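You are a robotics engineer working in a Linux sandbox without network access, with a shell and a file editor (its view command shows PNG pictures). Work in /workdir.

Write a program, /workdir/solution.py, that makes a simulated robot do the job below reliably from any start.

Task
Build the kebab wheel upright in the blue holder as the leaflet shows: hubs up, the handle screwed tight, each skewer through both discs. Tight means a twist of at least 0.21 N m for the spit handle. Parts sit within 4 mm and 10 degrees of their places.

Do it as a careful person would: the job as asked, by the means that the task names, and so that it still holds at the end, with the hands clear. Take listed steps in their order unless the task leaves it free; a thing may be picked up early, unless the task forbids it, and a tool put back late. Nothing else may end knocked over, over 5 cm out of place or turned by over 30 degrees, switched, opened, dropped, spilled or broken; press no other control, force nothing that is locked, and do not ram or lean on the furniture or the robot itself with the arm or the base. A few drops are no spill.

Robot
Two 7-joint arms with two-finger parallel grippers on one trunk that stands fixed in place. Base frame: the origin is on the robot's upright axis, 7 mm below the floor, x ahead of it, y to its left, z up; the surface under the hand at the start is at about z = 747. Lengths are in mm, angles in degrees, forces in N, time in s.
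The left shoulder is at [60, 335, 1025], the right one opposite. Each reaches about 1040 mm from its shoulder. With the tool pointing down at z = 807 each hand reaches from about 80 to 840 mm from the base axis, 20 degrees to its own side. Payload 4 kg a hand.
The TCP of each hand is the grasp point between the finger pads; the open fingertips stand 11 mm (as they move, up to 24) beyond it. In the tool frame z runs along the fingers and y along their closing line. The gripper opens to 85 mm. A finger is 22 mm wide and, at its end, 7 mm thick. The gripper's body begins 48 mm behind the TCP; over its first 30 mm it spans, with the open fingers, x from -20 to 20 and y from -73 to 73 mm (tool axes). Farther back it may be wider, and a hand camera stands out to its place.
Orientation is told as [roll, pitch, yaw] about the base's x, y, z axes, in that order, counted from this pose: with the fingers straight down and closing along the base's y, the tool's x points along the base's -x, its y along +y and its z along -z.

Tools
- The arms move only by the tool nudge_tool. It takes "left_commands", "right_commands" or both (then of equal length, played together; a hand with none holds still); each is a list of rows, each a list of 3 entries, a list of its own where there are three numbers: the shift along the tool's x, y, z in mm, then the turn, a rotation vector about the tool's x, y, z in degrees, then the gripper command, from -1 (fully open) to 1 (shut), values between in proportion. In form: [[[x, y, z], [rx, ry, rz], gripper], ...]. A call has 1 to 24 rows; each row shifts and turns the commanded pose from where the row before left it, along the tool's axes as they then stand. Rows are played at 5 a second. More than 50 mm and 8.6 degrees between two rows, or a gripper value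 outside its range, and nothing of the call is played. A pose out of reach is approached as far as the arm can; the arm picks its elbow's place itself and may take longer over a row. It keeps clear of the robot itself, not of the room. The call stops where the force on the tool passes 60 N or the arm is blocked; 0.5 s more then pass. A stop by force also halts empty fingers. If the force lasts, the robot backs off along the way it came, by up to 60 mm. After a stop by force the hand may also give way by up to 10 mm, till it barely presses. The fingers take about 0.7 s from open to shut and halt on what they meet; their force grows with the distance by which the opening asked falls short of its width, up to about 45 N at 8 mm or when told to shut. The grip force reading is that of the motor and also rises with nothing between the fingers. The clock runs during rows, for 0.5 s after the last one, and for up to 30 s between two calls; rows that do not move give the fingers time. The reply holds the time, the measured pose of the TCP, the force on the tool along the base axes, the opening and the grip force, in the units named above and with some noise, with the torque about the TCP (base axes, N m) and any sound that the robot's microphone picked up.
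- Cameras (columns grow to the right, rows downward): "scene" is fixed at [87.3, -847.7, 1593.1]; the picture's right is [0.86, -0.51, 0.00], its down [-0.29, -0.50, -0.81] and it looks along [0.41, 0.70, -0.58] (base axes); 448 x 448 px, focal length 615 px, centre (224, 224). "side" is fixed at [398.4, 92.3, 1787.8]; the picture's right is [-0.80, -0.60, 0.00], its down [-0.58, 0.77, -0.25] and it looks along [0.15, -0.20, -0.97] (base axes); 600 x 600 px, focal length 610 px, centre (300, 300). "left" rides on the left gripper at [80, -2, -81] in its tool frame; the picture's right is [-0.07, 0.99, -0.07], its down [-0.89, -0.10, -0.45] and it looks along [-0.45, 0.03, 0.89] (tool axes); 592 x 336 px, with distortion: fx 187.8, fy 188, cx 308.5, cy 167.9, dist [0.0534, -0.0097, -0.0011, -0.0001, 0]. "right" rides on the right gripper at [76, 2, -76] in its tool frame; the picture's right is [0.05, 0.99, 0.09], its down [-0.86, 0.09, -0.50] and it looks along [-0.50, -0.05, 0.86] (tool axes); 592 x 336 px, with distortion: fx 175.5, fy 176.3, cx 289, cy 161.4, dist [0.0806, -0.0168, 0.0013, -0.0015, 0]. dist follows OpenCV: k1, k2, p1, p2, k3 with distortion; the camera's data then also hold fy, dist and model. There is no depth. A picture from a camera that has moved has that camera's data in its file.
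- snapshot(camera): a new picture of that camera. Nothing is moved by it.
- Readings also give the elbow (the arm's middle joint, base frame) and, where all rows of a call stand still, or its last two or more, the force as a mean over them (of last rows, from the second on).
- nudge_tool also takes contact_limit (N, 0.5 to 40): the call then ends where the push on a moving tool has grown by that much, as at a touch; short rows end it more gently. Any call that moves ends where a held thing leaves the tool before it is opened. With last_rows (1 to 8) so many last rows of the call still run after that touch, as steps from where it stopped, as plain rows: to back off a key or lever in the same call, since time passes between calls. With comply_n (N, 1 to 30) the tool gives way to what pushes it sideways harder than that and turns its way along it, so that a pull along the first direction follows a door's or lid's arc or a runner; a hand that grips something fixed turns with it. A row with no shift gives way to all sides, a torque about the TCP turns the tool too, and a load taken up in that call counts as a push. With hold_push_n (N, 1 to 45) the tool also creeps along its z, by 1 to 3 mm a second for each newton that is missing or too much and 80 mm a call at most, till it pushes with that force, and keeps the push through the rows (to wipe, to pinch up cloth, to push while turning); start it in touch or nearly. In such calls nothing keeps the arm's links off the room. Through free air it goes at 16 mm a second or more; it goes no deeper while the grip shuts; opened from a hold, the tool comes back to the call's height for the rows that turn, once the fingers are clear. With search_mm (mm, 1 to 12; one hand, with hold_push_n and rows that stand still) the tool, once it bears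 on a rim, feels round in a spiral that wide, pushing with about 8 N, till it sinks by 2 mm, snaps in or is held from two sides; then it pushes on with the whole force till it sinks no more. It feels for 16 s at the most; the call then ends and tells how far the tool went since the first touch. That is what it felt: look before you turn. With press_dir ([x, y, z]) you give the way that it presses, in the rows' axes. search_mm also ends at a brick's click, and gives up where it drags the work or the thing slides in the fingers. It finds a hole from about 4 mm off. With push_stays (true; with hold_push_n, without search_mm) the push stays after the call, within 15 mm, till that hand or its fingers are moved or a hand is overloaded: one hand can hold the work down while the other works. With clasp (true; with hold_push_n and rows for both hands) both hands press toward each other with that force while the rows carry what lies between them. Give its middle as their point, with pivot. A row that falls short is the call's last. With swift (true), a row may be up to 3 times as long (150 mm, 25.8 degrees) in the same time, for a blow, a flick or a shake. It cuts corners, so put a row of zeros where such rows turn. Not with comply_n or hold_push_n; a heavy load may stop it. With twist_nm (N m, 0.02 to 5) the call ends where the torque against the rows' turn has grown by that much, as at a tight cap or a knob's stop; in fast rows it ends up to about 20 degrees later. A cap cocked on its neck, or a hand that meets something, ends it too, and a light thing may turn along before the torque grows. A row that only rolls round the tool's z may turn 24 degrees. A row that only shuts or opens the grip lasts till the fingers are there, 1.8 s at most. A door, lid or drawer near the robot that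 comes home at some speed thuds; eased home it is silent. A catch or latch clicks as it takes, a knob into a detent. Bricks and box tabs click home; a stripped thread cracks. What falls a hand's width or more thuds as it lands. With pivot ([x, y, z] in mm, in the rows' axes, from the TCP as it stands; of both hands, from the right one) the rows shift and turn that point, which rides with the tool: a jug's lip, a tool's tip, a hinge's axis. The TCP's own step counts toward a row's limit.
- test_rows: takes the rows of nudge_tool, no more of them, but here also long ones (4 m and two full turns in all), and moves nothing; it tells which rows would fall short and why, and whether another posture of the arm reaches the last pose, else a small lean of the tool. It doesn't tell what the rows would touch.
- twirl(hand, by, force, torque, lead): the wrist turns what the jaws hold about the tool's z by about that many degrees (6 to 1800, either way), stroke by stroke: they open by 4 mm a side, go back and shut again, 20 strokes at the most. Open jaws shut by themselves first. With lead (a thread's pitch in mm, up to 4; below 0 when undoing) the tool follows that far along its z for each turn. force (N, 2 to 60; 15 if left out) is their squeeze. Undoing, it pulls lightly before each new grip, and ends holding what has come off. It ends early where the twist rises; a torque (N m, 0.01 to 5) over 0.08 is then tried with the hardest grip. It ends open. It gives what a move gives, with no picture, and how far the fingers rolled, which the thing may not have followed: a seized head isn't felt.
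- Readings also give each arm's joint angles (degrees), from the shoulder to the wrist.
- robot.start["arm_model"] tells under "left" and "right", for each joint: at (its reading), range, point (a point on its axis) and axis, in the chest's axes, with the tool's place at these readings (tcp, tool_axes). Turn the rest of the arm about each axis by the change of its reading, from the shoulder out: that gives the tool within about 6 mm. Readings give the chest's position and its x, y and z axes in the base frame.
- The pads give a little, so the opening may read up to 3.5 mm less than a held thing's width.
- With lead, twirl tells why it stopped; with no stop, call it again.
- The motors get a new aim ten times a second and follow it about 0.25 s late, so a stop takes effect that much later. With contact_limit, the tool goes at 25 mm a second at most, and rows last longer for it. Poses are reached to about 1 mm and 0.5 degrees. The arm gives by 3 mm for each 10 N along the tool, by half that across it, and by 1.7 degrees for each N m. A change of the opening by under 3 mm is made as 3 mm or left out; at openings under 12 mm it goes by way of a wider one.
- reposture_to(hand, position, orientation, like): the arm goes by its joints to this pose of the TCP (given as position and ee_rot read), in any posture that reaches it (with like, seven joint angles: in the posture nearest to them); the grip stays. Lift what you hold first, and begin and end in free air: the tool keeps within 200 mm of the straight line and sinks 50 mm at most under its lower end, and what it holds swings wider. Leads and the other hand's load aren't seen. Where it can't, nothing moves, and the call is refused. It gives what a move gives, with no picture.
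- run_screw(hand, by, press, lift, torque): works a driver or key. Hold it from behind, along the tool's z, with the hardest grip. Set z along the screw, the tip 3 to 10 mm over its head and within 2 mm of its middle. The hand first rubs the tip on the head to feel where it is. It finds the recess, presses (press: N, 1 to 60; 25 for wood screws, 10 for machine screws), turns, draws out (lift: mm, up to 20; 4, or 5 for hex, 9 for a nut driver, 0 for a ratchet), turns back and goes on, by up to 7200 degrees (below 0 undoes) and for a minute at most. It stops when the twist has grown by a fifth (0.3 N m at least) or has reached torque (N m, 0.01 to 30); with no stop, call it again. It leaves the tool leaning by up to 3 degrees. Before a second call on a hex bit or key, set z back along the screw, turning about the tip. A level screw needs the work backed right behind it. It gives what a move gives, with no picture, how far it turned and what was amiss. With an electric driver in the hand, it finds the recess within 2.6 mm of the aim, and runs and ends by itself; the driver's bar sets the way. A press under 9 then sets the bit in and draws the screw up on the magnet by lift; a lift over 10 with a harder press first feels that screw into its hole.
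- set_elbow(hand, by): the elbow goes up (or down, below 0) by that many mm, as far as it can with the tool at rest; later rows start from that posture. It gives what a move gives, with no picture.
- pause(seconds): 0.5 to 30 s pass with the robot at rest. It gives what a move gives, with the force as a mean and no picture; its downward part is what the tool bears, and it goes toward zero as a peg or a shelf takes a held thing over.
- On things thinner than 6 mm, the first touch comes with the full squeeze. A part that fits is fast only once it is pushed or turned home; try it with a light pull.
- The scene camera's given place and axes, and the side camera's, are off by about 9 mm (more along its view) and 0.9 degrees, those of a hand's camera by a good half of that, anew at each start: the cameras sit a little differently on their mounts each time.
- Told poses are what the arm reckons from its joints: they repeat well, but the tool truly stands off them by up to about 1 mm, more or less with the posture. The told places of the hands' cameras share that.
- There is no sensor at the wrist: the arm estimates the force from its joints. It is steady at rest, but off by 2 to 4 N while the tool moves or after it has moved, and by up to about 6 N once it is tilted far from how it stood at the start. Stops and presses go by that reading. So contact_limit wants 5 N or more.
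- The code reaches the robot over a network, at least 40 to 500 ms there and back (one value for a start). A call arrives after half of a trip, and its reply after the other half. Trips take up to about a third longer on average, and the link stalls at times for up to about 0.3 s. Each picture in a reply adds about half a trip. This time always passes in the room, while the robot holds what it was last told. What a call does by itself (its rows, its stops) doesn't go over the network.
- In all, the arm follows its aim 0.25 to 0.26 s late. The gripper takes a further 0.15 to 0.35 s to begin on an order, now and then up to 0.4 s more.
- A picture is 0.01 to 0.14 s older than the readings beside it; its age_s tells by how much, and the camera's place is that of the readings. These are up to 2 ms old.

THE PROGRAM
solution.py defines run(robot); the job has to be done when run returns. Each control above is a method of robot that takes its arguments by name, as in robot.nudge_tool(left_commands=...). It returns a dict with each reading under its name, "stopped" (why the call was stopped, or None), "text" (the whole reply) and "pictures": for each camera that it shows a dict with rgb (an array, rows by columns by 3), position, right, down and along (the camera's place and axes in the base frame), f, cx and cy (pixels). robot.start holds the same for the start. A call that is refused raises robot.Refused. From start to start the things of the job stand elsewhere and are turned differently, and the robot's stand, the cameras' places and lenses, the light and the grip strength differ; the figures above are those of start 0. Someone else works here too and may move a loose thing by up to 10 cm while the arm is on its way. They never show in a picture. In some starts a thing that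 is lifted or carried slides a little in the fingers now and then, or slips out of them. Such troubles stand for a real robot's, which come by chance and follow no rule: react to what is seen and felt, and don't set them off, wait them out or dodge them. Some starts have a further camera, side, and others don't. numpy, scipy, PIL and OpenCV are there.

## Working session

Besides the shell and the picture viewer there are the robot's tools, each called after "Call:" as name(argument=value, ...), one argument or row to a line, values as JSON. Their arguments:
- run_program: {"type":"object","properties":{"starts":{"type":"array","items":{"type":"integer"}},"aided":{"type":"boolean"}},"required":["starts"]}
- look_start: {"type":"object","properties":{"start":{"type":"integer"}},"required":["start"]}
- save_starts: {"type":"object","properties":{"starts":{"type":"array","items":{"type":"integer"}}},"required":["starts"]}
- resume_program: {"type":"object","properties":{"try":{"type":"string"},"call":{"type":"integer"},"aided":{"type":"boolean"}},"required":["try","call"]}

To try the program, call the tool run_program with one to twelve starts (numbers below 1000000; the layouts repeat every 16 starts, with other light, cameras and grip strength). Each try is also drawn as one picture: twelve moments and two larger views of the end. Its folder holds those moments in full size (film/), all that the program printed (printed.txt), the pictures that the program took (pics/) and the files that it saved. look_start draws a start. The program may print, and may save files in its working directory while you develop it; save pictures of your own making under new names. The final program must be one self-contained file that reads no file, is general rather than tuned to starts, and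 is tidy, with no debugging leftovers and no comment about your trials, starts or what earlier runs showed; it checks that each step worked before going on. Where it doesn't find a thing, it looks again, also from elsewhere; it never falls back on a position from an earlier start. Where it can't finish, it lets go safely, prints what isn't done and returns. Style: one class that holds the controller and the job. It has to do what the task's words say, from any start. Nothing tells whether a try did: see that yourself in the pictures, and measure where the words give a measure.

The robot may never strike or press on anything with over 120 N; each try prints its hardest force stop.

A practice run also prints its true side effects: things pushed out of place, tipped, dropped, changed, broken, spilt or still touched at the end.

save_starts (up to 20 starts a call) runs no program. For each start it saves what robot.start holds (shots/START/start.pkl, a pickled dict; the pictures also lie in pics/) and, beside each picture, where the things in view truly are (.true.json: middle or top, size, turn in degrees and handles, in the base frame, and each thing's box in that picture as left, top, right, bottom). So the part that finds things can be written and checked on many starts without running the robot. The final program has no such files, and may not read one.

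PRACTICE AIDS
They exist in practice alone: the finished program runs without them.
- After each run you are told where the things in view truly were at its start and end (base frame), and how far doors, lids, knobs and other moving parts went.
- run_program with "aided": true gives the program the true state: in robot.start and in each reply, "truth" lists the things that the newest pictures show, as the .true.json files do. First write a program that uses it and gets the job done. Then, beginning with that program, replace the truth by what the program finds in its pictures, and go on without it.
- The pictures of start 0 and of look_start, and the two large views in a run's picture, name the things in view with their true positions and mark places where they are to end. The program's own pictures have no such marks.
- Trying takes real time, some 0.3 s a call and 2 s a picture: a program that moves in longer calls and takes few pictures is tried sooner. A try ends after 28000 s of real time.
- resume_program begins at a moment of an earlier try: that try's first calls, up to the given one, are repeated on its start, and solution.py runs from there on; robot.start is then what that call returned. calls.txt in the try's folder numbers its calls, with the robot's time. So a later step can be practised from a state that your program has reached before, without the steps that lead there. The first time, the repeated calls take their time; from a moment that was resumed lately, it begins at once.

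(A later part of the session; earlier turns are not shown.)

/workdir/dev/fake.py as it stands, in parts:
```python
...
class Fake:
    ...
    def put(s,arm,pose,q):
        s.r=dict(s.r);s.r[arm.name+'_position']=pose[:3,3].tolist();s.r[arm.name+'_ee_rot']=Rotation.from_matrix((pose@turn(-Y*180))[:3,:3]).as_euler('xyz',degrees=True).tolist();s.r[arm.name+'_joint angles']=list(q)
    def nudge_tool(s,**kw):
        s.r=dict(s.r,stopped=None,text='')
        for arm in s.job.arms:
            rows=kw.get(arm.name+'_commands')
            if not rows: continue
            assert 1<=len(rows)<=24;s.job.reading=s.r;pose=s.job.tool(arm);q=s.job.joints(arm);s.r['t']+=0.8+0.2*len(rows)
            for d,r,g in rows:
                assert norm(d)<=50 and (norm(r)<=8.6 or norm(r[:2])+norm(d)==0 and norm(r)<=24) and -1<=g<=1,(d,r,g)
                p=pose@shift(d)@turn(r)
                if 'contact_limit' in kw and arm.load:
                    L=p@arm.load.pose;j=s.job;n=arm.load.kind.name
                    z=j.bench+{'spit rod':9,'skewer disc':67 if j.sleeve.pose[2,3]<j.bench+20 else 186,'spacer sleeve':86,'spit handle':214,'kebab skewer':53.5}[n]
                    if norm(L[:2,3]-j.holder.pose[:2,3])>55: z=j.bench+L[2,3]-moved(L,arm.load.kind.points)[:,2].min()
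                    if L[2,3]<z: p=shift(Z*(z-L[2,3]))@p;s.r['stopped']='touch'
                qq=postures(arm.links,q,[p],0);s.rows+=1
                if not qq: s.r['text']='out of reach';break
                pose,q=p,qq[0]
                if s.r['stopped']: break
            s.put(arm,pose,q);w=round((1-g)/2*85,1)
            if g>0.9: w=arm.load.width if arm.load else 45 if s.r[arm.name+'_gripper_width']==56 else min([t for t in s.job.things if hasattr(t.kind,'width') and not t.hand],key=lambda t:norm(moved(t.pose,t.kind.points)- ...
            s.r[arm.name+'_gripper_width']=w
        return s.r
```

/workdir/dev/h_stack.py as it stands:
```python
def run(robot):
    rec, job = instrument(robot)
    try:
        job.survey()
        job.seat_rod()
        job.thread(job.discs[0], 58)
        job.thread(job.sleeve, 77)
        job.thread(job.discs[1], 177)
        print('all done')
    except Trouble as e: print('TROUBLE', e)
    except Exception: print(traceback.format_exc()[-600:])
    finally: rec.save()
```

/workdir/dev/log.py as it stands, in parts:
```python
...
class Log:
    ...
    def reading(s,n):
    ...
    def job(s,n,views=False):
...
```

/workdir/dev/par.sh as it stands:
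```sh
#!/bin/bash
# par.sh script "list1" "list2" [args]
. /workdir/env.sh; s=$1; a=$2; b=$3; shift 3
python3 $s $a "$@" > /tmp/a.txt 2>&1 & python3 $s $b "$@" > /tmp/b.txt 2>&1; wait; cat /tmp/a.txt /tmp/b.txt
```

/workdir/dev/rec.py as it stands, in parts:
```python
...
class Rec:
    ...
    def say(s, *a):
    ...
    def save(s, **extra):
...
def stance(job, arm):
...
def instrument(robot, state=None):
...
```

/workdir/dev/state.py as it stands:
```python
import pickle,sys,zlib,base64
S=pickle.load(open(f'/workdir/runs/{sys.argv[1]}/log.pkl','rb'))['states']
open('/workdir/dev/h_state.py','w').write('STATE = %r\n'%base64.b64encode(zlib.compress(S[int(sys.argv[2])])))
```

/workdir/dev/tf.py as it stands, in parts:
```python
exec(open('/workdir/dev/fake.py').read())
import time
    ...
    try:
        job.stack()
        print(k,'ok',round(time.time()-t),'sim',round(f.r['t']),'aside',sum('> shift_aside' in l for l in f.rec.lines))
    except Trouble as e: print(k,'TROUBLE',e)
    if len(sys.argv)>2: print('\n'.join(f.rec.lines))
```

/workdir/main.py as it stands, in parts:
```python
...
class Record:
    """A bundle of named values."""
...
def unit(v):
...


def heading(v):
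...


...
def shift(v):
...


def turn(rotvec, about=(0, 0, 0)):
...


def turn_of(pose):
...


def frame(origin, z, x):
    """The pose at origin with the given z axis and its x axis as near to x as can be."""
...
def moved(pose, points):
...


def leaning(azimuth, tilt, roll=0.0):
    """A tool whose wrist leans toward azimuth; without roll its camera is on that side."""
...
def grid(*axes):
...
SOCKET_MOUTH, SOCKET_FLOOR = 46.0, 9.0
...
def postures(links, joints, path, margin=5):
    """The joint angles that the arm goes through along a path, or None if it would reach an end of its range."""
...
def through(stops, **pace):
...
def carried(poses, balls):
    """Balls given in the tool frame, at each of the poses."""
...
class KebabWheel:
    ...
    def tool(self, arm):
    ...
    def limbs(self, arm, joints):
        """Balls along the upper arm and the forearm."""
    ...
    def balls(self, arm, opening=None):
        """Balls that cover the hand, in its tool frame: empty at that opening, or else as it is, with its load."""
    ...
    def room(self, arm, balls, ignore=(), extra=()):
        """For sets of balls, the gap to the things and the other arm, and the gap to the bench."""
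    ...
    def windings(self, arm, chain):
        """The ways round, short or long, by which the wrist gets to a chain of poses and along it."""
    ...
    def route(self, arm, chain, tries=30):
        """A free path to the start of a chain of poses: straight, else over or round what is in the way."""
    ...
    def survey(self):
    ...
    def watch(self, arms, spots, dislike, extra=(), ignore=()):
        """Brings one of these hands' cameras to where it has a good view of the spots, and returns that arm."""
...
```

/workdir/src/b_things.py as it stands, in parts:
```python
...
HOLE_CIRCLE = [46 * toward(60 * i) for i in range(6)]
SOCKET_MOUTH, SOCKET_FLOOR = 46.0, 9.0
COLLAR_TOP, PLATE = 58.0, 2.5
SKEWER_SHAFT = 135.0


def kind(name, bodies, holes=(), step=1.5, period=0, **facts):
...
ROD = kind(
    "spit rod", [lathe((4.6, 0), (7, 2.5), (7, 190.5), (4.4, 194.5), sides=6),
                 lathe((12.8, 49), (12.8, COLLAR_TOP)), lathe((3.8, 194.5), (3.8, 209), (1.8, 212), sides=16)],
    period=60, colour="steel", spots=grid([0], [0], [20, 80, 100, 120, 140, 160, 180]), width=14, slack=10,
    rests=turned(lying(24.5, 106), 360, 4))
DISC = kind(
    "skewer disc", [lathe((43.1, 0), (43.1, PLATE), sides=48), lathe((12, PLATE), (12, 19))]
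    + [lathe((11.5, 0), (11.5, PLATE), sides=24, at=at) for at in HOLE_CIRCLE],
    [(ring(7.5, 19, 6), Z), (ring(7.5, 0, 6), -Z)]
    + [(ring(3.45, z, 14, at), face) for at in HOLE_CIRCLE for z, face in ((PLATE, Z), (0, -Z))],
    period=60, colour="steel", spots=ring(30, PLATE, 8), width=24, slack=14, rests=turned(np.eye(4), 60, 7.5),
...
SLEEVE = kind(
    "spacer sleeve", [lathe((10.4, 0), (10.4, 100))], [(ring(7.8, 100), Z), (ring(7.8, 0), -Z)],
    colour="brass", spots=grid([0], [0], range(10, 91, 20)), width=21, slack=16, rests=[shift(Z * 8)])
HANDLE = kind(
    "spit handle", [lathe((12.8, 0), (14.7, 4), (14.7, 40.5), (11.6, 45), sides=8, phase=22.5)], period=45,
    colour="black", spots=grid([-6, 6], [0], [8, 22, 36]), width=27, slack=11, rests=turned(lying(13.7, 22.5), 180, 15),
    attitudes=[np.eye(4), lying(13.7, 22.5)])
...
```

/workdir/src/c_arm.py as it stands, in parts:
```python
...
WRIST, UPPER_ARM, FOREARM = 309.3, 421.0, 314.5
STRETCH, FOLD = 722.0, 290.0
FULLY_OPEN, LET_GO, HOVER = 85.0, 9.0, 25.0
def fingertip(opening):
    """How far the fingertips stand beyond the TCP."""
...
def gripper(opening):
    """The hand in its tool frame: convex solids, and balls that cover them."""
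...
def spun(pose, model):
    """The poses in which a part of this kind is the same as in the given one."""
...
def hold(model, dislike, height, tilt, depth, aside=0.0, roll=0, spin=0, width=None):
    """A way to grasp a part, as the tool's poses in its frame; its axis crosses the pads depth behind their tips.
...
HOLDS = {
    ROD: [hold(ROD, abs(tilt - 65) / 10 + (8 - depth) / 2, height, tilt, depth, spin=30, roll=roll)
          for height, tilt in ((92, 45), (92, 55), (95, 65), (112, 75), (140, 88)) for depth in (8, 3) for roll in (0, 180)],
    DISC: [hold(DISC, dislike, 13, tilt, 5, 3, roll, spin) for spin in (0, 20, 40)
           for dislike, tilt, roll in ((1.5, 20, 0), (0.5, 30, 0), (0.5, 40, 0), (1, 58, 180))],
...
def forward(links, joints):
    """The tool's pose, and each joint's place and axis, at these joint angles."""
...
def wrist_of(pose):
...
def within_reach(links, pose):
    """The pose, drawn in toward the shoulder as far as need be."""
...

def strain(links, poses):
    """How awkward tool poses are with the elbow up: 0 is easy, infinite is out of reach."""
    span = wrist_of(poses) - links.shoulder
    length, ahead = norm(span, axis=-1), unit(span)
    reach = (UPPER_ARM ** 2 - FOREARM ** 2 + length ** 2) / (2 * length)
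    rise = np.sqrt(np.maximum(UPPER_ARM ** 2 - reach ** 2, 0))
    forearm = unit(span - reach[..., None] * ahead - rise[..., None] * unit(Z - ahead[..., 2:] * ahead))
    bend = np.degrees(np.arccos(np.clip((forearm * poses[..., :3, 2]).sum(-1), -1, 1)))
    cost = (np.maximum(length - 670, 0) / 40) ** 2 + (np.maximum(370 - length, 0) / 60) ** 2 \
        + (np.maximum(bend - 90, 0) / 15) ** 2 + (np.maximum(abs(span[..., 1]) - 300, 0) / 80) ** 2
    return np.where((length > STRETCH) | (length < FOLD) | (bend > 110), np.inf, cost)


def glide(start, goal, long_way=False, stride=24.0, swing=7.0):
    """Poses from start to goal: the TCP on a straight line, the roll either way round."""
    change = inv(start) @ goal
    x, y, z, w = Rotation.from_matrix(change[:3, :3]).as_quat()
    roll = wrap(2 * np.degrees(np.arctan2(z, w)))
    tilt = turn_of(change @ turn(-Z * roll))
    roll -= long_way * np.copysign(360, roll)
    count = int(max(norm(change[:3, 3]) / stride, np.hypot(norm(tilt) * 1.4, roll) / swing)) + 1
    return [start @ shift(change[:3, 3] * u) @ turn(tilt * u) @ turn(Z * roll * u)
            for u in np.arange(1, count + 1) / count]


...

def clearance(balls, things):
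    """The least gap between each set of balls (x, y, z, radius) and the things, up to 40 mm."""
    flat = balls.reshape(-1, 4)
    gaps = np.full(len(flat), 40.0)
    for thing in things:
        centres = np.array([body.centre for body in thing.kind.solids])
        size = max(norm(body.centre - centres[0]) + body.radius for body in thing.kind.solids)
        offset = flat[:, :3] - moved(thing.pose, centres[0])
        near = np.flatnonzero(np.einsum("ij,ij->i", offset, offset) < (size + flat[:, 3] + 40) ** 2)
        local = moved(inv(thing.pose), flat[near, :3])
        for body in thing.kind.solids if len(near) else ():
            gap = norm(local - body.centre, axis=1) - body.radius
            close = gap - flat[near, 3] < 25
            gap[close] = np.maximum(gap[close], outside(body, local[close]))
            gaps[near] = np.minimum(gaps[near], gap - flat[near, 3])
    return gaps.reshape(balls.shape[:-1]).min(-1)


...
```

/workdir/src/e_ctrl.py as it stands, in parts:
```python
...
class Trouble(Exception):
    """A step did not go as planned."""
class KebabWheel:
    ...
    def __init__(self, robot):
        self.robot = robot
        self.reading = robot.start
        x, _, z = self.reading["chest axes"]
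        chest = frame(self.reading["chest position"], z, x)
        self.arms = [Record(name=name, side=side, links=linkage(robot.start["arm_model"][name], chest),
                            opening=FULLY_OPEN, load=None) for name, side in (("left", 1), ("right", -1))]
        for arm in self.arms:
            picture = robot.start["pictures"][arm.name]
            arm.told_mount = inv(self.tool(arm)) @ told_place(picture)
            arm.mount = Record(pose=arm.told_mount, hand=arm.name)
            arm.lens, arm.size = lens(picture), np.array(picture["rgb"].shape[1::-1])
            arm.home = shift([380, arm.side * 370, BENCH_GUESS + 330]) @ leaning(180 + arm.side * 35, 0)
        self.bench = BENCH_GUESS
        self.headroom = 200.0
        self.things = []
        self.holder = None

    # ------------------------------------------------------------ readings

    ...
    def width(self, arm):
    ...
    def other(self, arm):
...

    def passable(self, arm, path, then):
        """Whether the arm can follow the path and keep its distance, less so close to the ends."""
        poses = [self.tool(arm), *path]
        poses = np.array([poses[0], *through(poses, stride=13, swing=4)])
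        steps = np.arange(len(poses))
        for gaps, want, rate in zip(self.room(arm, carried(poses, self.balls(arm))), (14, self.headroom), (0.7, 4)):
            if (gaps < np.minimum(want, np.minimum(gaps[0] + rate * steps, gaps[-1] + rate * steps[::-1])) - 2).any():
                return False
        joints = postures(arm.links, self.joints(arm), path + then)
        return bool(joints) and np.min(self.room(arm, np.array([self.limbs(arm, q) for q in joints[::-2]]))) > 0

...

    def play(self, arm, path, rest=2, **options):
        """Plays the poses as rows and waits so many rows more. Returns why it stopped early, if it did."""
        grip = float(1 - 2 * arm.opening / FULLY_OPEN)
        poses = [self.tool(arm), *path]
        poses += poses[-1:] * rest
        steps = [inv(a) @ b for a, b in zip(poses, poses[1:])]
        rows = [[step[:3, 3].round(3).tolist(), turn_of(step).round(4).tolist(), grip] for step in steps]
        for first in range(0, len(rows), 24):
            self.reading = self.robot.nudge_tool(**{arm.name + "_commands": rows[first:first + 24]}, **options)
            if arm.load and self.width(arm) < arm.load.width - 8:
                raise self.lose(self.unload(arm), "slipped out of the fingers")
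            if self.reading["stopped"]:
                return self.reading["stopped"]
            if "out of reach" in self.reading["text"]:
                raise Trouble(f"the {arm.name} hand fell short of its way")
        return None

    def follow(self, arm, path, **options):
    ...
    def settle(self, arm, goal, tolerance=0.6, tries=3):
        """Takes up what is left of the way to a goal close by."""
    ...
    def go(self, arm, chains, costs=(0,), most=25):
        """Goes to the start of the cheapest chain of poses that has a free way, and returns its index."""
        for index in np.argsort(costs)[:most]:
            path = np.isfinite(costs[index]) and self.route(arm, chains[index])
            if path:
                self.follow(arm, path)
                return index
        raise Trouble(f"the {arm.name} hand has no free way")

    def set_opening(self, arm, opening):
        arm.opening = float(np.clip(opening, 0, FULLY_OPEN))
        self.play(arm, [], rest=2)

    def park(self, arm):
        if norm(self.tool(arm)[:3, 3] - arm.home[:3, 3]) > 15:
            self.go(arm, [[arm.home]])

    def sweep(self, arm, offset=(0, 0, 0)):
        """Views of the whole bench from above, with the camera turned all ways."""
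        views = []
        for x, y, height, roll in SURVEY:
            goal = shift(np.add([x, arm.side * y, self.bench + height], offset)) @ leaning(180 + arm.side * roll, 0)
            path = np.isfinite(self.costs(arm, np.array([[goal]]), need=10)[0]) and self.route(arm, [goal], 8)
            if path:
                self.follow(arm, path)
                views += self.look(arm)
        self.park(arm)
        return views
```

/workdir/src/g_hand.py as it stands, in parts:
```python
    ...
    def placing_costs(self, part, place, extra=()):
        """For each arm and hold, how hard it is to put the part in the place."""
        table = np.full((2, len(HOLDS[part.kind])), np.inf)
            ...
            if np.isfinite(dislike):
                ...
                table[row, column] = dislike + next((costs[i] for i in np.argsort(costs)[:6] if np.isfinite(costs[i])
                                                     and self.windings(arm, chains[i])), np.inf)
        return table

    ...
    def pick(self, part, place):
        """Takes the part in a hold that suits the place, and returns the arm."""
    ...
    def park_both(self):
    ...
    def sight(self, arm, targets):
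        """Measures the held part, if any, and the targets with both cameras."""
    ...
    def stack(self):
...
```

```bash
cd /workdir
cat > /tmp/d.py <<'E'
exec(open('/workdir/dev/log.py').read())
for r in '006_start0 006_start1 006_start4 006_start5 009_start7 009_start8 009_start9'.split():
    L=Log(r);print(r,[max(c[2].get(a+'_grip_force',0) for c in L.calls) for a in('left','right')])
L=Log('009_start7');self=job=L.job(max(L.states));arm=job.arms[1]
for a in job.arms: print(stance(job,a),job.joints(a))
print(job.windings(arm,[arm.home]))
def pas(arm,path,then):
    poses = [self.tool(arm), *path]
    poses = np.array([poses[0], *through(poses, stride=13, swing=4)])
    g,l=self.room(arm, carried(poses, self.balls(arm)))
    joints = postures(arm.links, self.joints(arm), path + then)
    print(len(g),g[0].round(),g.min().round(),g.argmin(),l[0].round(),l.min().round(),joints and np.min(self.room(arm, np.array([self.limbs(arm, q) for q in joints[::-2]])),1))
self.passable=pas
self.route(arm,[arm.home],5)
E
python3 /tmp/d.py; tail -4 runs/009_start7/diag.txt
```

```text
006_start0 [45.7, 45.5]
006_start1 [30.4, 30.2]
006_start4 [28.1, 28.3]
006_start5 [22.2, 22.2]
009_start7 [40.2, 40.5]
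009_start8 [26.9, 0.2]
009_start9 [39.5, 39.2]
left [-30. 156. 116.] az 68 tilt 67 cam -72 w 85.0 F [2.0, 0.0, 0.3] [-23.3  69.8 -22.1  62.9 -33.   90.3 113.8]
right [-59.  -4. 128.] az -177 tilt 68 cam -177 w 23.8 F [3.5, 3.1, -1.6] [ 97.9  64.8  54.5 114.6 -57.1 -19.6 163.6]
[]
                0.66 holder [ 0.  0. 23.] tilt 0.0 yaw 0.0 
                0.56 rod [ -0.1   0.  115.8] tilt 0.1 yaw 1.0 ERR [ 0.8 -0.1  0.1] ttilt 0 tyaw 0
  96   254 > pick skewer disc
  96   254  TROUBLE in pick the right hand has no free way
```

```bash
cd /workdir && cat > /tmp/d.py <<'E'
exec(open('/workdir/dev/log.py').read())
L=Log('009_start7');self=job=L.job(max(L.states));arm=job.arms[1]
print(arm.links.limits)
last=None
for i,c in enumerate(L.calls):
    if 'right_commands' in c[1]:
        q=np.array(c[2]['right_joint angles'])
        if last is None or abs(q-last).max()>15: job.reading=c[2];print(i+1,q.round(),stance(job,arm)[:60])
        last=q
E
python3 /tmp/d.py
```

```text
[[-175. -126. -175.    2. -175. -117. -175.]
 [ 175.  126.  175.  145.  175.  117.  175.]]
2 [-32.   3. -25.  99.   1.  78. 151.] right [-213. -428.  329.] az 171 tilt 0 cam 145 w 85.0 F [1.
15 [ 21.  39. -15.  60.   9.  82.  56.] right [ -33. -118.  259.] az 90 tilt 0 cam 90 w 85.0 F [1.8,
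17 [ 13.  49.   5.  39.  -4.  92. -10.] right [  86. -259.  259.] az -109 tilt 0 cam -0 w 85.0 F [0.
19 [ 16.  43.  23.  54. -15.  86. -88.] right [  58. -317.  258.] az 90 tilt 0 cam -90 w 85.0 F [1.0
21 [-14.  10. -13.  94.   2.  76.  98.] right [-159. -406.  315.] az 132 tilt 0 cam 98 w 85.0 F [2.0
22 [-21.   3. -14.  99.   1.  78. 152.] right [-213. -428.  328.] az 55 tilt 0 cam 145 w 85.0 F [1.9
23 [ 23.  47.   2.  64. -35.  54. -39.] right [ 62.   6. 201.] az -103 tilt 33 cam -31 w 85.0 F [1.5
24 [ 27.  64.   5.  46. -46.  52. -74.] right [120.  97. 124.] az -103 tilt 40 cam -64 w 85.0 F [3.0
26 [-11.  12. -18.  96.  -5.  69.  94.] right [-143. -317.  294.] az -104 tilt 9 cam 99 w 85.0 F [1.
27 [-23.   2. -16. 100.   0.  78. 152.] right [-214. -428.  326.] az -80 tilt 0 cam 145 w 85.0 F [0.
43 [ 35.  31. -27. 118.  54.  50.  74.] right [-207. -157.  113.] az 147 tilt 25 cam 176 w 85.0 F [3
64 [-24.   2. -17.  99.   1.  78. 151.] right [-213. -428.  329.] az 145 tilt 0 cam 145 w 85.0 F [1.
68 [  8.  70. -15.  31. -11.  76.  84.] right [ 147. -115.   89.] az -86 tilt 25 cam 94 w 24.2 F [2.
74 [ 98.  66.  70. 110.  17.  -7.  94.] right [-16.  -1. 173.] az -176 tilt 65 cam -176 w 14.4 F [3.
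94 [ 98.  65.  54. 115. -57. -20. 164.] right [-59.  -4. 128.] az -177 tilt 68 cam -177 w 23.8 F [3.
```

```bash
cd /workdir && python3 - <<'E'
s=open('src/c_arm.py').read()
old=s[s.index('def strain('):s.index('def glide(')]
s=s.replace(old,'''def raised_elbow(links, poses):
    """Where the elbow is for these tool poses when it is as high as can be."""
    span = wrist_of(poses) - links.shoulder
    length, ahead = norm(span, axis=-1, keepdims=True), unit(span)
    reach = (UPPER_ARM ** 2 - FOREARM ** 2 + length ** 2) / (2 * length)
    rise = np.sqrt(np.maximum(UPPER_ARM ** 2 - reach ** 2, 0))
    return links.shoulder + reach * ahead + rise * unit(Z - ahead[..., 2:] * ahead)


def strain(links, poses):
    """How awkward tool poses are with the elbow up: 0 is easy, infinite is out of reach."""
    span = wrist_of(poses) - links.shoulder
    length, forearm = norm(span, axis=-1), unit(wrist_of(poses) - raised_elbow(links, poses))
    bend = np.degrees(np.arccos(np.clip((forearm * poses[..., :3, 2]).sum(-1), -1, 1)))
    excess = [(length - 670) / 40, (370 - length) / 60, (bend - 90) / 15, (35 - bend) / 12,
              (poses[..., 2, 2] - forearm[..., 2]) / 0.4, (abs(span[..., 1]) - 300) / 80]
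    return np.where((length > STRETCH) | (length < FOLD) | (bend > 110), np.inf, (np.maximum(excess, 0) ** 2).sum(0))


''')
s=s.replace('''def clearance(''','''def windings(links, joints, chain):
    """The ways round, short or long, by which the wrist gets to a chain of poses and along it."""
    start, onward = forward(links, joints)[0], [chain[0]] + through(chain, stride=40)
    return [long_way for long_way in (False, True) if postures(
        links, joints, [within_reach(links, pose) for pose in glide(start, chain[0], long_way, 50, 12)] + onward, 7)]


def arch(links, start, goal, rise, long_way):
    """A path that crosses over at a height above its lower end."""
    height = min(start[2, 3], goal[2, 3]) + rise
    first, last = (within_reach(links, shift(Z * (height - pose[2, 3])) @ pose) if pose[2, 3] < height else pose
                   for pose in (start, goal))
    between = [within_reach(links, pose) for pose in glide(first, last, long_way, 29, 8)[:-1]]
    return through([start, first, *between, last, goal], stride=30, swing=8.4) or [goal]


def clearance(''')
old=s[s.index('    ROD: [hold('):s.index('    DISC: [hold(')]
s=s.replace(old,'''    ROD: [hold(ROD, abs(tilt - 65) / 10 + dislike, height, tilt, depth, spin=spin, roll=roll)
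          for height, tilt in ((92, 50), (95, 65), (80, 78), (120, 78), (130, 90)) for roll in (0, 180)
          for dislike, depth, spin in ((0, 9, 30), (3, 3, 30), (1.5, 7, 42), (1.5, 7, 18), (3, 3, 0))],
''')
open('src/c_arm.py','w').write(s)
s=open('src/e_ctrl.py').read()
old=s[s.index('    def passable('):s.index('    def play(')]
s=s.replace(old,'''    def passable(self, arm, start, joints, path, then=()):
        """The joint angles along a path if the arm can follow it and keeps its distance, less so near the ends."""
        poses = np.array([start, *through([start, *path], stride=13, swing=4)])
        steps = np.arange(len(poses))
        for gaps, want, rate in zip(self.room(arm, carried(poses, self.balls(arm))), (14, self.headroom), (0.7, 4)):
            if (gaps < np.minimum(want, np.minimum(gaps[0] + rate * steps, gaps[-1] + rate * steps[::-1])) - 2).any():
                return None
        angles = postures(arm.links, joints, [*path, *then])
        if angles and np.min(self.room(arm, np.array([self.limbs(arm, q) for q in angles[::-2]]))) > 0:
            return angles
        return None

    def route(self, arm, chain, detours=0):
        """A free path to the start of a chain of poses: straight, over what is in the way, or by random stations."""
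        stations = [([self.tool(arm)], self.joints(arm))]
        for attempt in range(detours + 1):
            if attempt:
                before, joints = stations[self.chance.integers(len(stations))]
                station = within_reach(arm.links, shift(self.chance.normal([-20, 0, 30], 60)) @ before[-1]
                                       @ turn(self.chance.normal(0, [25, 25, 50])))
                path = glide(before[-1], station)
                angles = np.isfinite(self.costs(arm, station[None, None], need=14, above=self.headroom)[0]) \\
                    and self.passable(arm, before[-1], joints, path)
                if not angles:
                    continue
                stations.append((before + path, angles[-1]))
            before, joints = stations[-1]
            for rise, long_way in itertools.product(range(0, 351, 150 if attempt else 50),
                                                    windings(arm.links, joints, chain)):
                path = arch(arm.links, before[-1], chain[0], rise, long_way)
                if self.passable(arm, before[-1], joints, path, through(chain)):
                    return before[1:] + path
        return None

''')
old=s[s.index('        for index in np.argsort(costs)[:most]:'):s.index('    def set_opening(')]
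s=s.replace(old,'''        order = [index for index in np.argsort(costs)[:most] if np.isfinite(costs[index])]
        for index, detours in [(index, 0) for index in order] + [(index, 80) for index in order[:4]]:
            path = self.route(arm, chains[index], detours)
            if path:
                self.follow(arm, path)
                return index
        raise Trouble(f"the {arm.name} hand has no free way")

''')
s=s.replace('''            self.go(arm, [[arm.home]])
''','''            self.go(arm, [[arm.home]])
            sag = raised_elbow(arm.links, self.tool(arm))[2] - forward(arm.links, self.joints(arm))[1][3, 2]
            if sag > 12:
                self.reading = self.robot.set_elbow(hand=arm.name, by=float(sag))
''')
s=s.replace("self.route(arm, [goal], 8)","self.route(arm, [goal])").replace("shift([380, arm.side * 370,","shift([440, arm.side * 385,")
s=s.replace('''        self.holder = None
''','''        self.holder = None
        self.chance = np.random.default_rng(0)
''')
open('src/e_ctrl.py','w').write(s)
s=open('src/b_things.py').read()
s=s.replace("SOCKET_FLOOR = 46.0, 9.0","SOCKET_FLOOR = 46.0, 10.0").replace("SKEWER_SHAFT = 135.0\n","SKEWER_SHAFT = 135.0\nPITCH, THREAD = 1.25, 8.0\n")
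open('src/b_things.py','w').write(s)
s=open('src/g_hand.py').read()
s=s.replace("self.windings(arm, chains[i])","windings(arm.links, self.joints(arm), chains[i])")
s+='''
    def on_stud(self):
        return Record(seat=lambda: self.discs[1].pose @ shift(Z * (DISC.length + THREAD)), gates=[8.5],
                      targets=self.discs[1:])

    def in_holes(self, hole):
        def seat():
            top = moved(self.discs[1].pose, hole + Z * PLATE)
            below = min(moved(self.discs[0].pose, HOLE_CIRCLE), key=lambda other: norm(other - top))
            return frame(top, top - below, X) @ shift(-Z * SKEWER_SHAFT)

        return Record(seat=seat, gates=[SKEWER_SHAFT, SKEWER_SHAFT - DISC.length - SLEEVE.length], targets=self.discs)

    def stroke(self, grasping, angle, step=7.5):
        """The path on which the hand, from its grasp, screws the handle down by an angle."""
        axis, centre = self.discs[1].pose[:3, 2], moved(grasping, self.handle.pinch)
        return [shift(-axis * PITCH * part / 360) @ turn(-axis * part, centre) @ grasping
                for part in np.arange(0, angle + 1, step)]

    def reach_handle(self):
        """Brings a hand over the handle on its stud. Returns the arm, its grasp on two flats and its stroke."""
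        self.park_both()
        handle, options = self.handle, []
        handle.pinch = Z * (fingertip(HANDLE.width) - 12)
        upright = frame(self.on_stud().seat()[:3, 3], self.discs[1].pose[:3, 2], handle.pose[:3, 0])
        for arm, tilt, angle in itertools.product(self.arms, (0, 10, -10, 20, -20, 30), (180, 135, 90)):
            grasps = spun(upright, HANDLE) @ shift(Z * 27) @ leaning(0, tilt) @ shift(-handle.pinch)
            chains = np.array([[shift(Z * 45) @ grasp, *self.stroke(grasp, angle + 45, 15)] for grasp in grasps])
            costs = self.costs(arm, chains, HANDLE.width + HANDLE.slack, ignore=[handle, self.rod])
            options += [(cost + abs(tilt) / 5 - angle / 45, arm, chain, angle) for cost, chain in zip(costs, chains)]
        for cost, arm, chain, angle in sorted(options, key=lambda option: option[0]):
            path = np.isfinite(cost) and self.route(arm, chain)
            if path:
                self.set_opening(arm, HANDLE.width + HANDLE.slack)
                self.follow(arm, path)
                self.watch([self.other(arm)], moved(upright, grid([0], [0], [-25, 0, 25])),
                           lambda rays: ((rays[:, 2] - 0.3) / 0.15) ** 2,
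                           [Record(kind=gripper(FULLY_OPEN), pose=pose) for pose in chain], self.things)
                return arm, chain[1], angle
        raise Trouble("no hand can turn the handle")

    def screw_handle(self):
        handle, disc = self.handle, self.discs[1]
        arm, first, angle = self.reach_handle()
        for _ in range(40):
            self.sight(arm, [disc, handle])
            gap = (inv(disc.pose) @ handle.pose)[2, 3] - DISC.length
            centre, axis = moved(disc.pose, Z * (DISC.length + gap + 27)), disc.pose[:3, 2]
            lag = (heading(first[:, 1]) - heading(handle.pose[:, 1]) + 8) % 45 - 8
            grasping = turn(-axis * lag, centre) @ shift(centre - moved(first, handle.pinch)) @ first
            self.follow(arm, glide(self.tool(arm), grasping, stride=8))
            self.settle(arm, grasping)
            self.set_opening(arm, 0)
            start = self.tool(arm)
            path = self.stroke(start, angle)
            stop = self.play(arm, path, twist_nm=0.3)
            self.robot.say('stroke', gap, lag, self.width(arm), stop and 'STOP', self.reading[arm.name + '_ft_force'], self.reading[arm.name + '_wrist_torque'])
            end = self.tool(arm)
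            handle.pose = end @ inv(start) @ handle.pose
            self.set_opening(arm, HANDLE.width + HANDLE.slack)
            self.follow(arm, through([self.tool(arm), *path[norm(turn_of(path @ inv(end)), axis=1).argmin()::-1]], swing=8.4))
            if stop and gap < 2:
                break
        self.follow(arm, glide(self.tool(arm), shift(Z * 45) @ self.tool(arm), stride=9))

    def thread_skewers(self):
        places, skewers = [self.in_holes(hole) for hole in HOLE_CIRCLE], list(self.skewers)
        while places:
            self.park_both()
            tables = {place: self.placing_costs(skewers[0], place) for place in places}
            place = max(places, key=lambda place: tables[place].min())
            self.robot.say('holes', [round(float(t.min()), 1) for t in tables.values()])
            skewer = min(skewers, key=lambda skewer: min(
                [grasp.cost for grasp in self.grasps(skewer, skewer.pose, tables[place])] + [np.inf]))
            self.put(self.pick(skewer, place), place)
            places.remove(place)
            skewers.remove(skewer)
'''
open('src/g_hand.py','w').write(s)
s=open('dev/fake.py').read()
s=s.replace("{'spit rod':9,'skewer disc':67 if j.sleeve.pose[2,3]<j.bench+20 else 186,'spacer sleeve':86,'spit handle':214,'kebab skewer':53.5}","{'spit rod':10,'skewer disc':68 if j.sleeve.pose[2,3]<j.bench+20 else 187,'spacer sleeve':87,'spit handle':214,'kebab skewer':54.5}")
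s=s.replace('''    def nudge_tool(s,**kw):
        s.r=dict(s.r,stopped=None,text='')
''','''    def set_elbow(s,hand,by):
        arm=s.job.arms[hand=='right'];s.job.reading=s.r;pose=s.job.tool(arm);s.rec.say('ELBOW',by)
        q=np.array(s.start[hand+'_joint angles'])*[0,1,0,1,0,1,1]
        s.put(arm,pose,postures(arm.links,np.r_[q[:6],s.job.joints(arm)[6]],[pose]*1,-50)[-1]);return s.r
    def nudge_tool(s,**kw):
        s.r=dict(s.r,stopped=None,text='')
        if 'twist_nm' in kw and s.job.handle.pose[2,3]<s.job.bench+206.5: s.r['stopped']='twist';return s.r
''')
open('dev/fake.py','w').write(s)
s=open('dev/tf.py').read()
s=s.replace("job.stack()","job.stack();job.put(job.pick(job.handle,job.on_stud()),job.on_stud());job.screw_handle();job.thread_skewers()")
s=s.replace("for l in f.rec.lines))","for l in f.rec.lines),'elbow',sum('ELBOW' in l for l in f.rec.lines))").replace("    if len(sys.argv)>2: print('\\n'.join(f.rec.lines))","    except Exception: print(k,traceback.format_exc()[-500:])\n    open(f'/tmp/f{k}.txt','w').write('\\n'.join(l for l in f.rec.lines if 'sight' not in l and 'insert' not in l))")
open('dev/tf.py','w').write(s)
open('dev/h_stack.py','w').write('''def run(robot):
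    rec, job = instrument(robot)
    try:
        job.survey(); job.stack(); job.put(job.pick(job.handle, job.on_stud()), job.on_stud()); job.screw_handle(); job.thread_skewers(); job.park_both()
        print('all done')
    except Trouble as e: print('TROUBLE', e)
    except Exception: print(traceback.format_exc()[-600:])
    finally: rec.save()
''')
E
./build.sh dev/h_stack.py; dev/par.sh dev/tf.py 0,1,2,3,4,5 6,7,8,9,10,11
```

```text
0 ok 61 sim 952 aside 1 elbow 1
1 ok 59 sim 908 aside 1 elbow 1
2 TROUBLE no hand can turn the handle
3 ~~~~~~~~^^
  File "/workdir/solution.py", line 1197, in park_both
    self.park(arm)
    ~~~~~~~~~^^^^^
  File "/workdir/solution.py", line 945, in park
    self.reading = self.robot.set_elbow(hand=arm.name, by=float(sag))
                   ~~~~~~~~~~~~~~~~~~~~^^^^^^^^^^^^^^^^^^^^^^^^^^^^^^
  File "/workdir/solution.py", line 1408, in call
    r = getattr(s.r, name)(**kw); s.n += 1; s.t = r.get('t', s.t)
  File "<string>", line 24, in set_elbow
TypeError: 'NoneType' object is not subscriptable

4 ok 60 sim 877 aside 0 elbow 1
5 ok 53 sim 914 aside 1 elbow 2
6 TROUBLE the right hand has no free way
7 ok 57 sim 940 aside 1 elbow 2
8 ok 59 sim 943 aside 1 elbow 2
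9 ok 59 sim 931 aside 1 elbow 2
10 ok 52 sim 960 aside 1 elbow 2
11 ok 56 sim 917 aside 0 elbow 1
```

Call:
run_program(
  starts=[1,5,7,10,11],
  aided=true,
)

```text
start 1: the program ran to its end; ended at 1052 s after 478 calls; force stops 0; side effects: none; picture: runs/013_start1/film.png
truly, at the start (base frame, mm): spit rod middle [676.0, 0.0, 765.0], turned 0.0 degrees; skewer disc middle [424.0, 251.0, 750.0], turned -144.0 degrees; skewer disc middle [571.0, 256.0, 750.0], turned 65.0 degrees; spacer sleeve middle [680.0, 171.0, 799.0], turned -90.0 degrees; kebab skewer middle [497.0, -44.0, 832.0], turned -90.0 degrees; kebab skewer middle [547.0, -44.0, 832.0], turned -90.0 degrees; kebab skewer middle [497.0, -89.0, 832.0], turned -90.0 degrees; kebab skewer middle [547.0, -89.0, 832.0], turned -90.0 degrees; kebab skewer middle [498.0, -136.0, 832.0], turned -90.0 degrees; kebab skewer middle [548.0, -136.0, 832.0], turned -90.0 degrees; spit handle middle [465.0, 126.0, 755.0], turned 73.0 degrees; gas valve middle [510.0, -259.0, 773.0], turned -88.0 degrees; gas valve middle [531.0, -322.0, 773.0], turned -121.0 degrees; gas valve middle [505.0, -399.0, 773.0], turned -127.0 degrees
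truly, at the end (base frame, mm): spit rod middle [535.0, 105.0, 857.0], turned 150.0 degrees; skewer disc middle [535.0, 105.0, 937.0], turned -90.0 degrees; skewer disc middle [535.0, 105.0, 818.0], turned 91.0 degrees; spacer sleeve middle [535.0, 104.0, 878.0], turned -105.0 degrees; kebab skewer middle [497.0, -44.0, 832.0], turned -90.0 degrees; kebab skewer middle [547.0, -44.0, 832.0], turned -90.0 degrees; kebab skewer middle [497.0, -89.0, 832.0], turned -90.0 degrees; kebab skewer middle [547.0, -89.0, 832.0], turned -90.0 degrees; kebab skewer middle [498.0, -136.0, 832.0], turned -90.0 degrees; kebab skewer middle [580.0, 80.0, 881.0], turned 117.0 degrees; spit handle middle [535.0, 105.0, 969.0], turned 130.0 degrees; leaflet middle [869.0, 123.0, 874.0], turned -88.0 degrees; gas valve middle [510.0, -259.0, 773.0], turned -88.0 degrees
TROUBLE the right hand fell short of its way
real s 1551 cpu 177

start 5: the program ran to its end; ended at 433 s after 188 calls; force stops 0; side effects: none; picture: runs/013_start5/film.png
truly, at the start (base frame, mm): spit rod middle [764.0, -60.0, 762.0], turned -3.0 degrees; skewer disc middle [494.0, 138.0, 747.0], turned 164.0 degrees; skewer disc middle [783.0, 244.0, 747.0], turned 168.0 degrees; spacer sleeve middle [777.0, 111.0, 796.0], turned -93.0 degrees; kebab skewer middle [583.0, -94.0, 829.0], turned -93.0 degrees; kebab skewer middle [633.0, -96.0, 829.0], turned -93.0 degrees; kebab skewer middle [581.0, -139.0, 829.0], turned -93.0 degrees; kebab skewer middle [631.0, -141.0, 829.0], turned -93.0 degrees; kebab skewer middle [579.0, -186.0, 829.0], turned -93.0 degrees; kebab skewer middle [629.0, -188.0, 829.0], turned -93.0 degrees; spit handle middle [670.0, -23.0, 752.0], turned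 157.0 degrees; gas valve middle [514.0, -330.0, 770.0], turned -111.0 degrees; gas valve middle [644.0, -309.0, 770.0], turned -121.0 degrees; gas valve middle [535.0, -461.0, 770.0], turned -103.0 degrees; gas valve middle [646.0, -423.0, 770.0], turned -71.0 degrees; igniter cell middle [756.0, -334.0, 767.0], turned -93.0 degrees
truly, at the end (base frame, mm): spit rod middle [629.0, 53.0, 854.0], turned 27.0 degrees; skewer disc middle [629.0, 53.0, 815.0], turned -153.0 degrees; skewer disc middle [629.0, 53.0, 934.0], turned 146.0 degrees; spacer sleeve middle [630.0, 53.0, 875.0], turned -97.0 degrees; kebab skewer middle [583.0, -94.0, 829.0], turned -93.0 degrees; kebab skewer middle [633.0, -96.0, 829.0], turned -93.0 degrees; kebab skewer middle [581.0, -139.0, 829.0], turned -93.0 degrees; kebab skewer middle [631.0, -141.0, 829.0], turned -93.0 degrees; kebab skewer middle [579.0, -186.0, 829.0], turned -93.0 degrees; kebab skewer middle [629.0, -188.0, 829.0], turned -93.0 degrees; spit handle middle [453.0, -80.0, 752.0], turned 0.0 degrees; gas valve middle [514.0, -330.0, 770.0], turned -111.0 degrees; gas valve middle [535.0, -461.0, 770.0], turned -103.0 degrees; gas valve middle [644.0, -309.0, 770.0], turned -121.0 degrees; gas valve middle [646.0, -423.0, 770.0], turned -71.0 degrees; igniter cell middle [756.0, -334.0, 767.0], turned -93.0 degrees
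TROUBLE the spit handle is no longer where it was
real s 718 cpu 122

start 7: the program ran to its end; ended at 528 s after 223 calls; force stops 0; side effects: kb handle is still touched; picture: runs/013_start7/film.png
truly, at the start (base frame, mm): spit rod middle [739.0, -39.0, 768.0], turned 4.0 degrees; skewer disc middle [501.0, 184.0, 753.0], turned -124.0 degrees; skewer disc middle [711.0, 283.0, 753.0], turned 69.0 degrees; spacer sleeve middle [732.0, 132.0, 801.0], turned -86.0 degrees; kebab skewer middle [563.0, -94.0, 834.0], turned -86.0 degrees; kebab skewer middle [613.0, -90.0, 834.0], turned -86.0 degrees; kebab skewer middle [567.0, -139.0, 834.0], turned -86.0 degrees; kebab skewer middle [617.0, -135.0, 834.0], turned -86.0 degrees; kebab skewer middle [570.0, -186.0, 834.0], turned -86.0 degrees; kebab skewer middle [620.0, -182.0, 834.0], turned -86.0 degrees; spit handle middle [641.0, 144.0, 757.0], turned -32.0 degrees; gas valve middle [562.0, -375.0, 775.0], turned -87.0 degrees; gas valve middle [656.0, -295.0, 775.0], turned -93.0 degrees; gas valve middle [605.0, -430.0, 775.0], turned -132.0 degrees
truly, at the end (base frame, mm): spit rod middle [592.0, 57.0, 859.0], turned 34.0 degrees; skewer disc middle [592.0, 58.0, 821.0], turned -86.0 degrees; skewer disc middle [592.0, 58.0, 940.0], turned 96.0 degrees; spacer sleeve middle [593.0, 57.0, 880.0], turned -82.0 degrees; kebab skewer middle [563.0, -94.0, 834.0], turned -86.0 degrees; kebab skewer middle [613.0, -90.0, 834.0], turned -86.0 degrees; kebab skewer middle [567.0, -139.0, 834.0], turned -86.0 degrees; kebab skewer middle [617.0, -135.0, 834.0], turned -86.0 degrees; kebab skewer middle [570.0, -186.0, 834.0], turned -86.0 degrees; kebab skewer middle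 [620.0, -182.0, 834.0], turned -86.0 degrees; spit handle middle [480.0, 240.0, 766.0], turned 135.0 degrees
TROUBLE the spit handle doesn't go into its place
real s 858 cpu 129

start 10: the program ran to its end; ended at 241 s after 113 calls; force stops 0; side effects: none; picture: runs/013_start10/film.png
truly, at the start (base frame, mm): spit rod middle [784.0, 1.0, 773.0], turned 4.0 degrees; skewer disc middle [647.0, 296.0, 758.0], turned 127.0 degrees; skewer disc middle [514.0, 96.0, 758.0], turned 95.0 degrees; spacer sleeve middle [776.0, 172.0, 806.0], turned -86.0 degrees; kebab skewer middle [608.0, -56.0, 839.0], turned -86.0 degrees; kebab skewer middle [658.0, -52.0, 839.0], turned -86.0 degrees; kebab skewer middle [612.0, -101.0, 839.0], turned -86.0 degrees; kebab skewer middle [662.0, -97.0, 839.0], turned -86.0 degrees; kebab skewer middle [616.0, -148.0, 839.0], turned -86.0 degrees; kebab skewer middle [666.0, -144.0, 839.0], turned -86.0 degrees; spit handle middle [741.0, -185.0, 762.0], turned 46.0 degrees; gas valve middle [620.0, -341.0, 780.0], turned -107.0 degrees; gas valve middle [615.0, -390.0, 780.0], turned -64.0 degrees; gas valve middle [686.0, -262.0, 780.0], turned -130.0 degrees; gas valve middle [723.0, -395.0, 780.0], turned -90.0 degrees
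truly, at the end (base frame, mm): spit rod middle [636.0, 96.0, 864.0], turned 34.0 degrees; skewer disc middle [647.0, 296.0, 758.0], turned 127.0 degrees; skewer disc middle [514.0, 96.0, 758.0], turned 95.0 degrees; spacer sleeve middle [776.0, 172.0, 806.0], turned -86.0 degrees; kebab skewer middle [608.0, -56.0, 839.0], turned -86.0 degrees; kebab skewer middle [658.0, -52.0, 839.0], turned -86.0 degrees; kebab skewer middle [612.0, -101.0, 839.0], turned -86.0 degrees; kebab skewer middle [662.0, -97.0, 839.0], turned -86.0 degrees; kebab skewer middle [616.0, -148.0, 839.0], turned -86.0 degrees; kebab skewer middle [666.0, -144.0, 839.0], turned -86.0 degrees; spit handle middle [741.0, -185.0, 762.0], turned 46.0 degrees; leaflet middle [933.0, 57.0, 881.0], turned -85.0 degrees; gas valve middle [686.0, -262.0, 780.0], turned -130.0 degrees; igniter cell middle [810.0, -272.0, 777.0], turned -86.0 degrees; gas valve middle [620.0, -341.0, 780.0], turned -107.0 degrees
TROUBLE the spit rod slipped out of the fingers
real s 481 cpu 106

start 11: the program ran to its end; ended at 322 s after 121 calls; force stops 0; side effects: none; picture: runs/013_start11/film.png
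truly, at the start (base frame, mm): spit rod middle [754.0, -24.0, 761.0], turned 5.0 degrees; skewer disc middle [521.0, 178.0, 746.0], turned -21.0 degrees; skewer disc middle [599.0, 362.0, 746.0], turned 9.0 degrees; spacer sleeve middle [744.0, 146.0, 795.0], turned -85.0 degrees; kebab skewer middle [579.0, -83.0, 828.0], turned -85.0 degrees; kebab skewer middle [628.0, -78.0, 828.0], turned -85.0 degrees; kebab skewer middle [583.0, -128.0, 828.0], turned -85.0 degrees; kebab skewer middle [633.0, -123.0, 828.0], turned -85.0 degrees; kebab skewer middle [587.0, -175.0, 828.0], turned -85.0 degrees; kebab skewer middle [637.0, -170.0, 828.0], turned -85.0 degrees; spit handle middle [488.0, -21.0, 751.0], turned 172.0 degrees; gas valve middle [552.0, -363.0, 769.0], turned -85.0 degrees
truly, at the end (base frame, mm): spit rod middle [605.0, 69.0, 853.0], turned 34.0 degrees; skewer disc middle [605.0, 69.0, 814.0], turned 34.0 degrees; skewer disc middle [619.0, 293.0, 746.0], turned 7.0 degrees; spacer sleeve middle [605.0, 69.0, 874.0], turned -126.0 degrees; kebab skewer middle [579.0, -83.0, 828.0], turned -85.0 degrees; kebab skewer middle [628.0, -78.0, 828.0], turned -85.0 degrees; kebab skewer middle [583.0, -128.0, 828.0], turned -85.0 degrees; kebab skewer middle [633.0, -123.0, 828.0], turned -85.0 degrees; kebab skewer middle [587.0, -175.0, 828.0], turned -85.0 degrees; kebab skewer middle [637.0, -170.0, 828.0], turned -85.0 degrees; spit handle middle [488.0, -21.0, 751.0], turned 172.0 degrees; gas valve middle [552.0, -363.0, 769.0], turned -85.0 degrees; gas valve middle [652.0, -424.0, 769.0], turned -107.0 degrees; gas valve middle [681.0, -367.0, 769.0], turned -97.0 degrees; gas valve middle [707.0, -305.0, 769.0], turned -76.0 degrees
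TROUBLE the skewer disc is no longer where it was
real s 545 cpu 101
```

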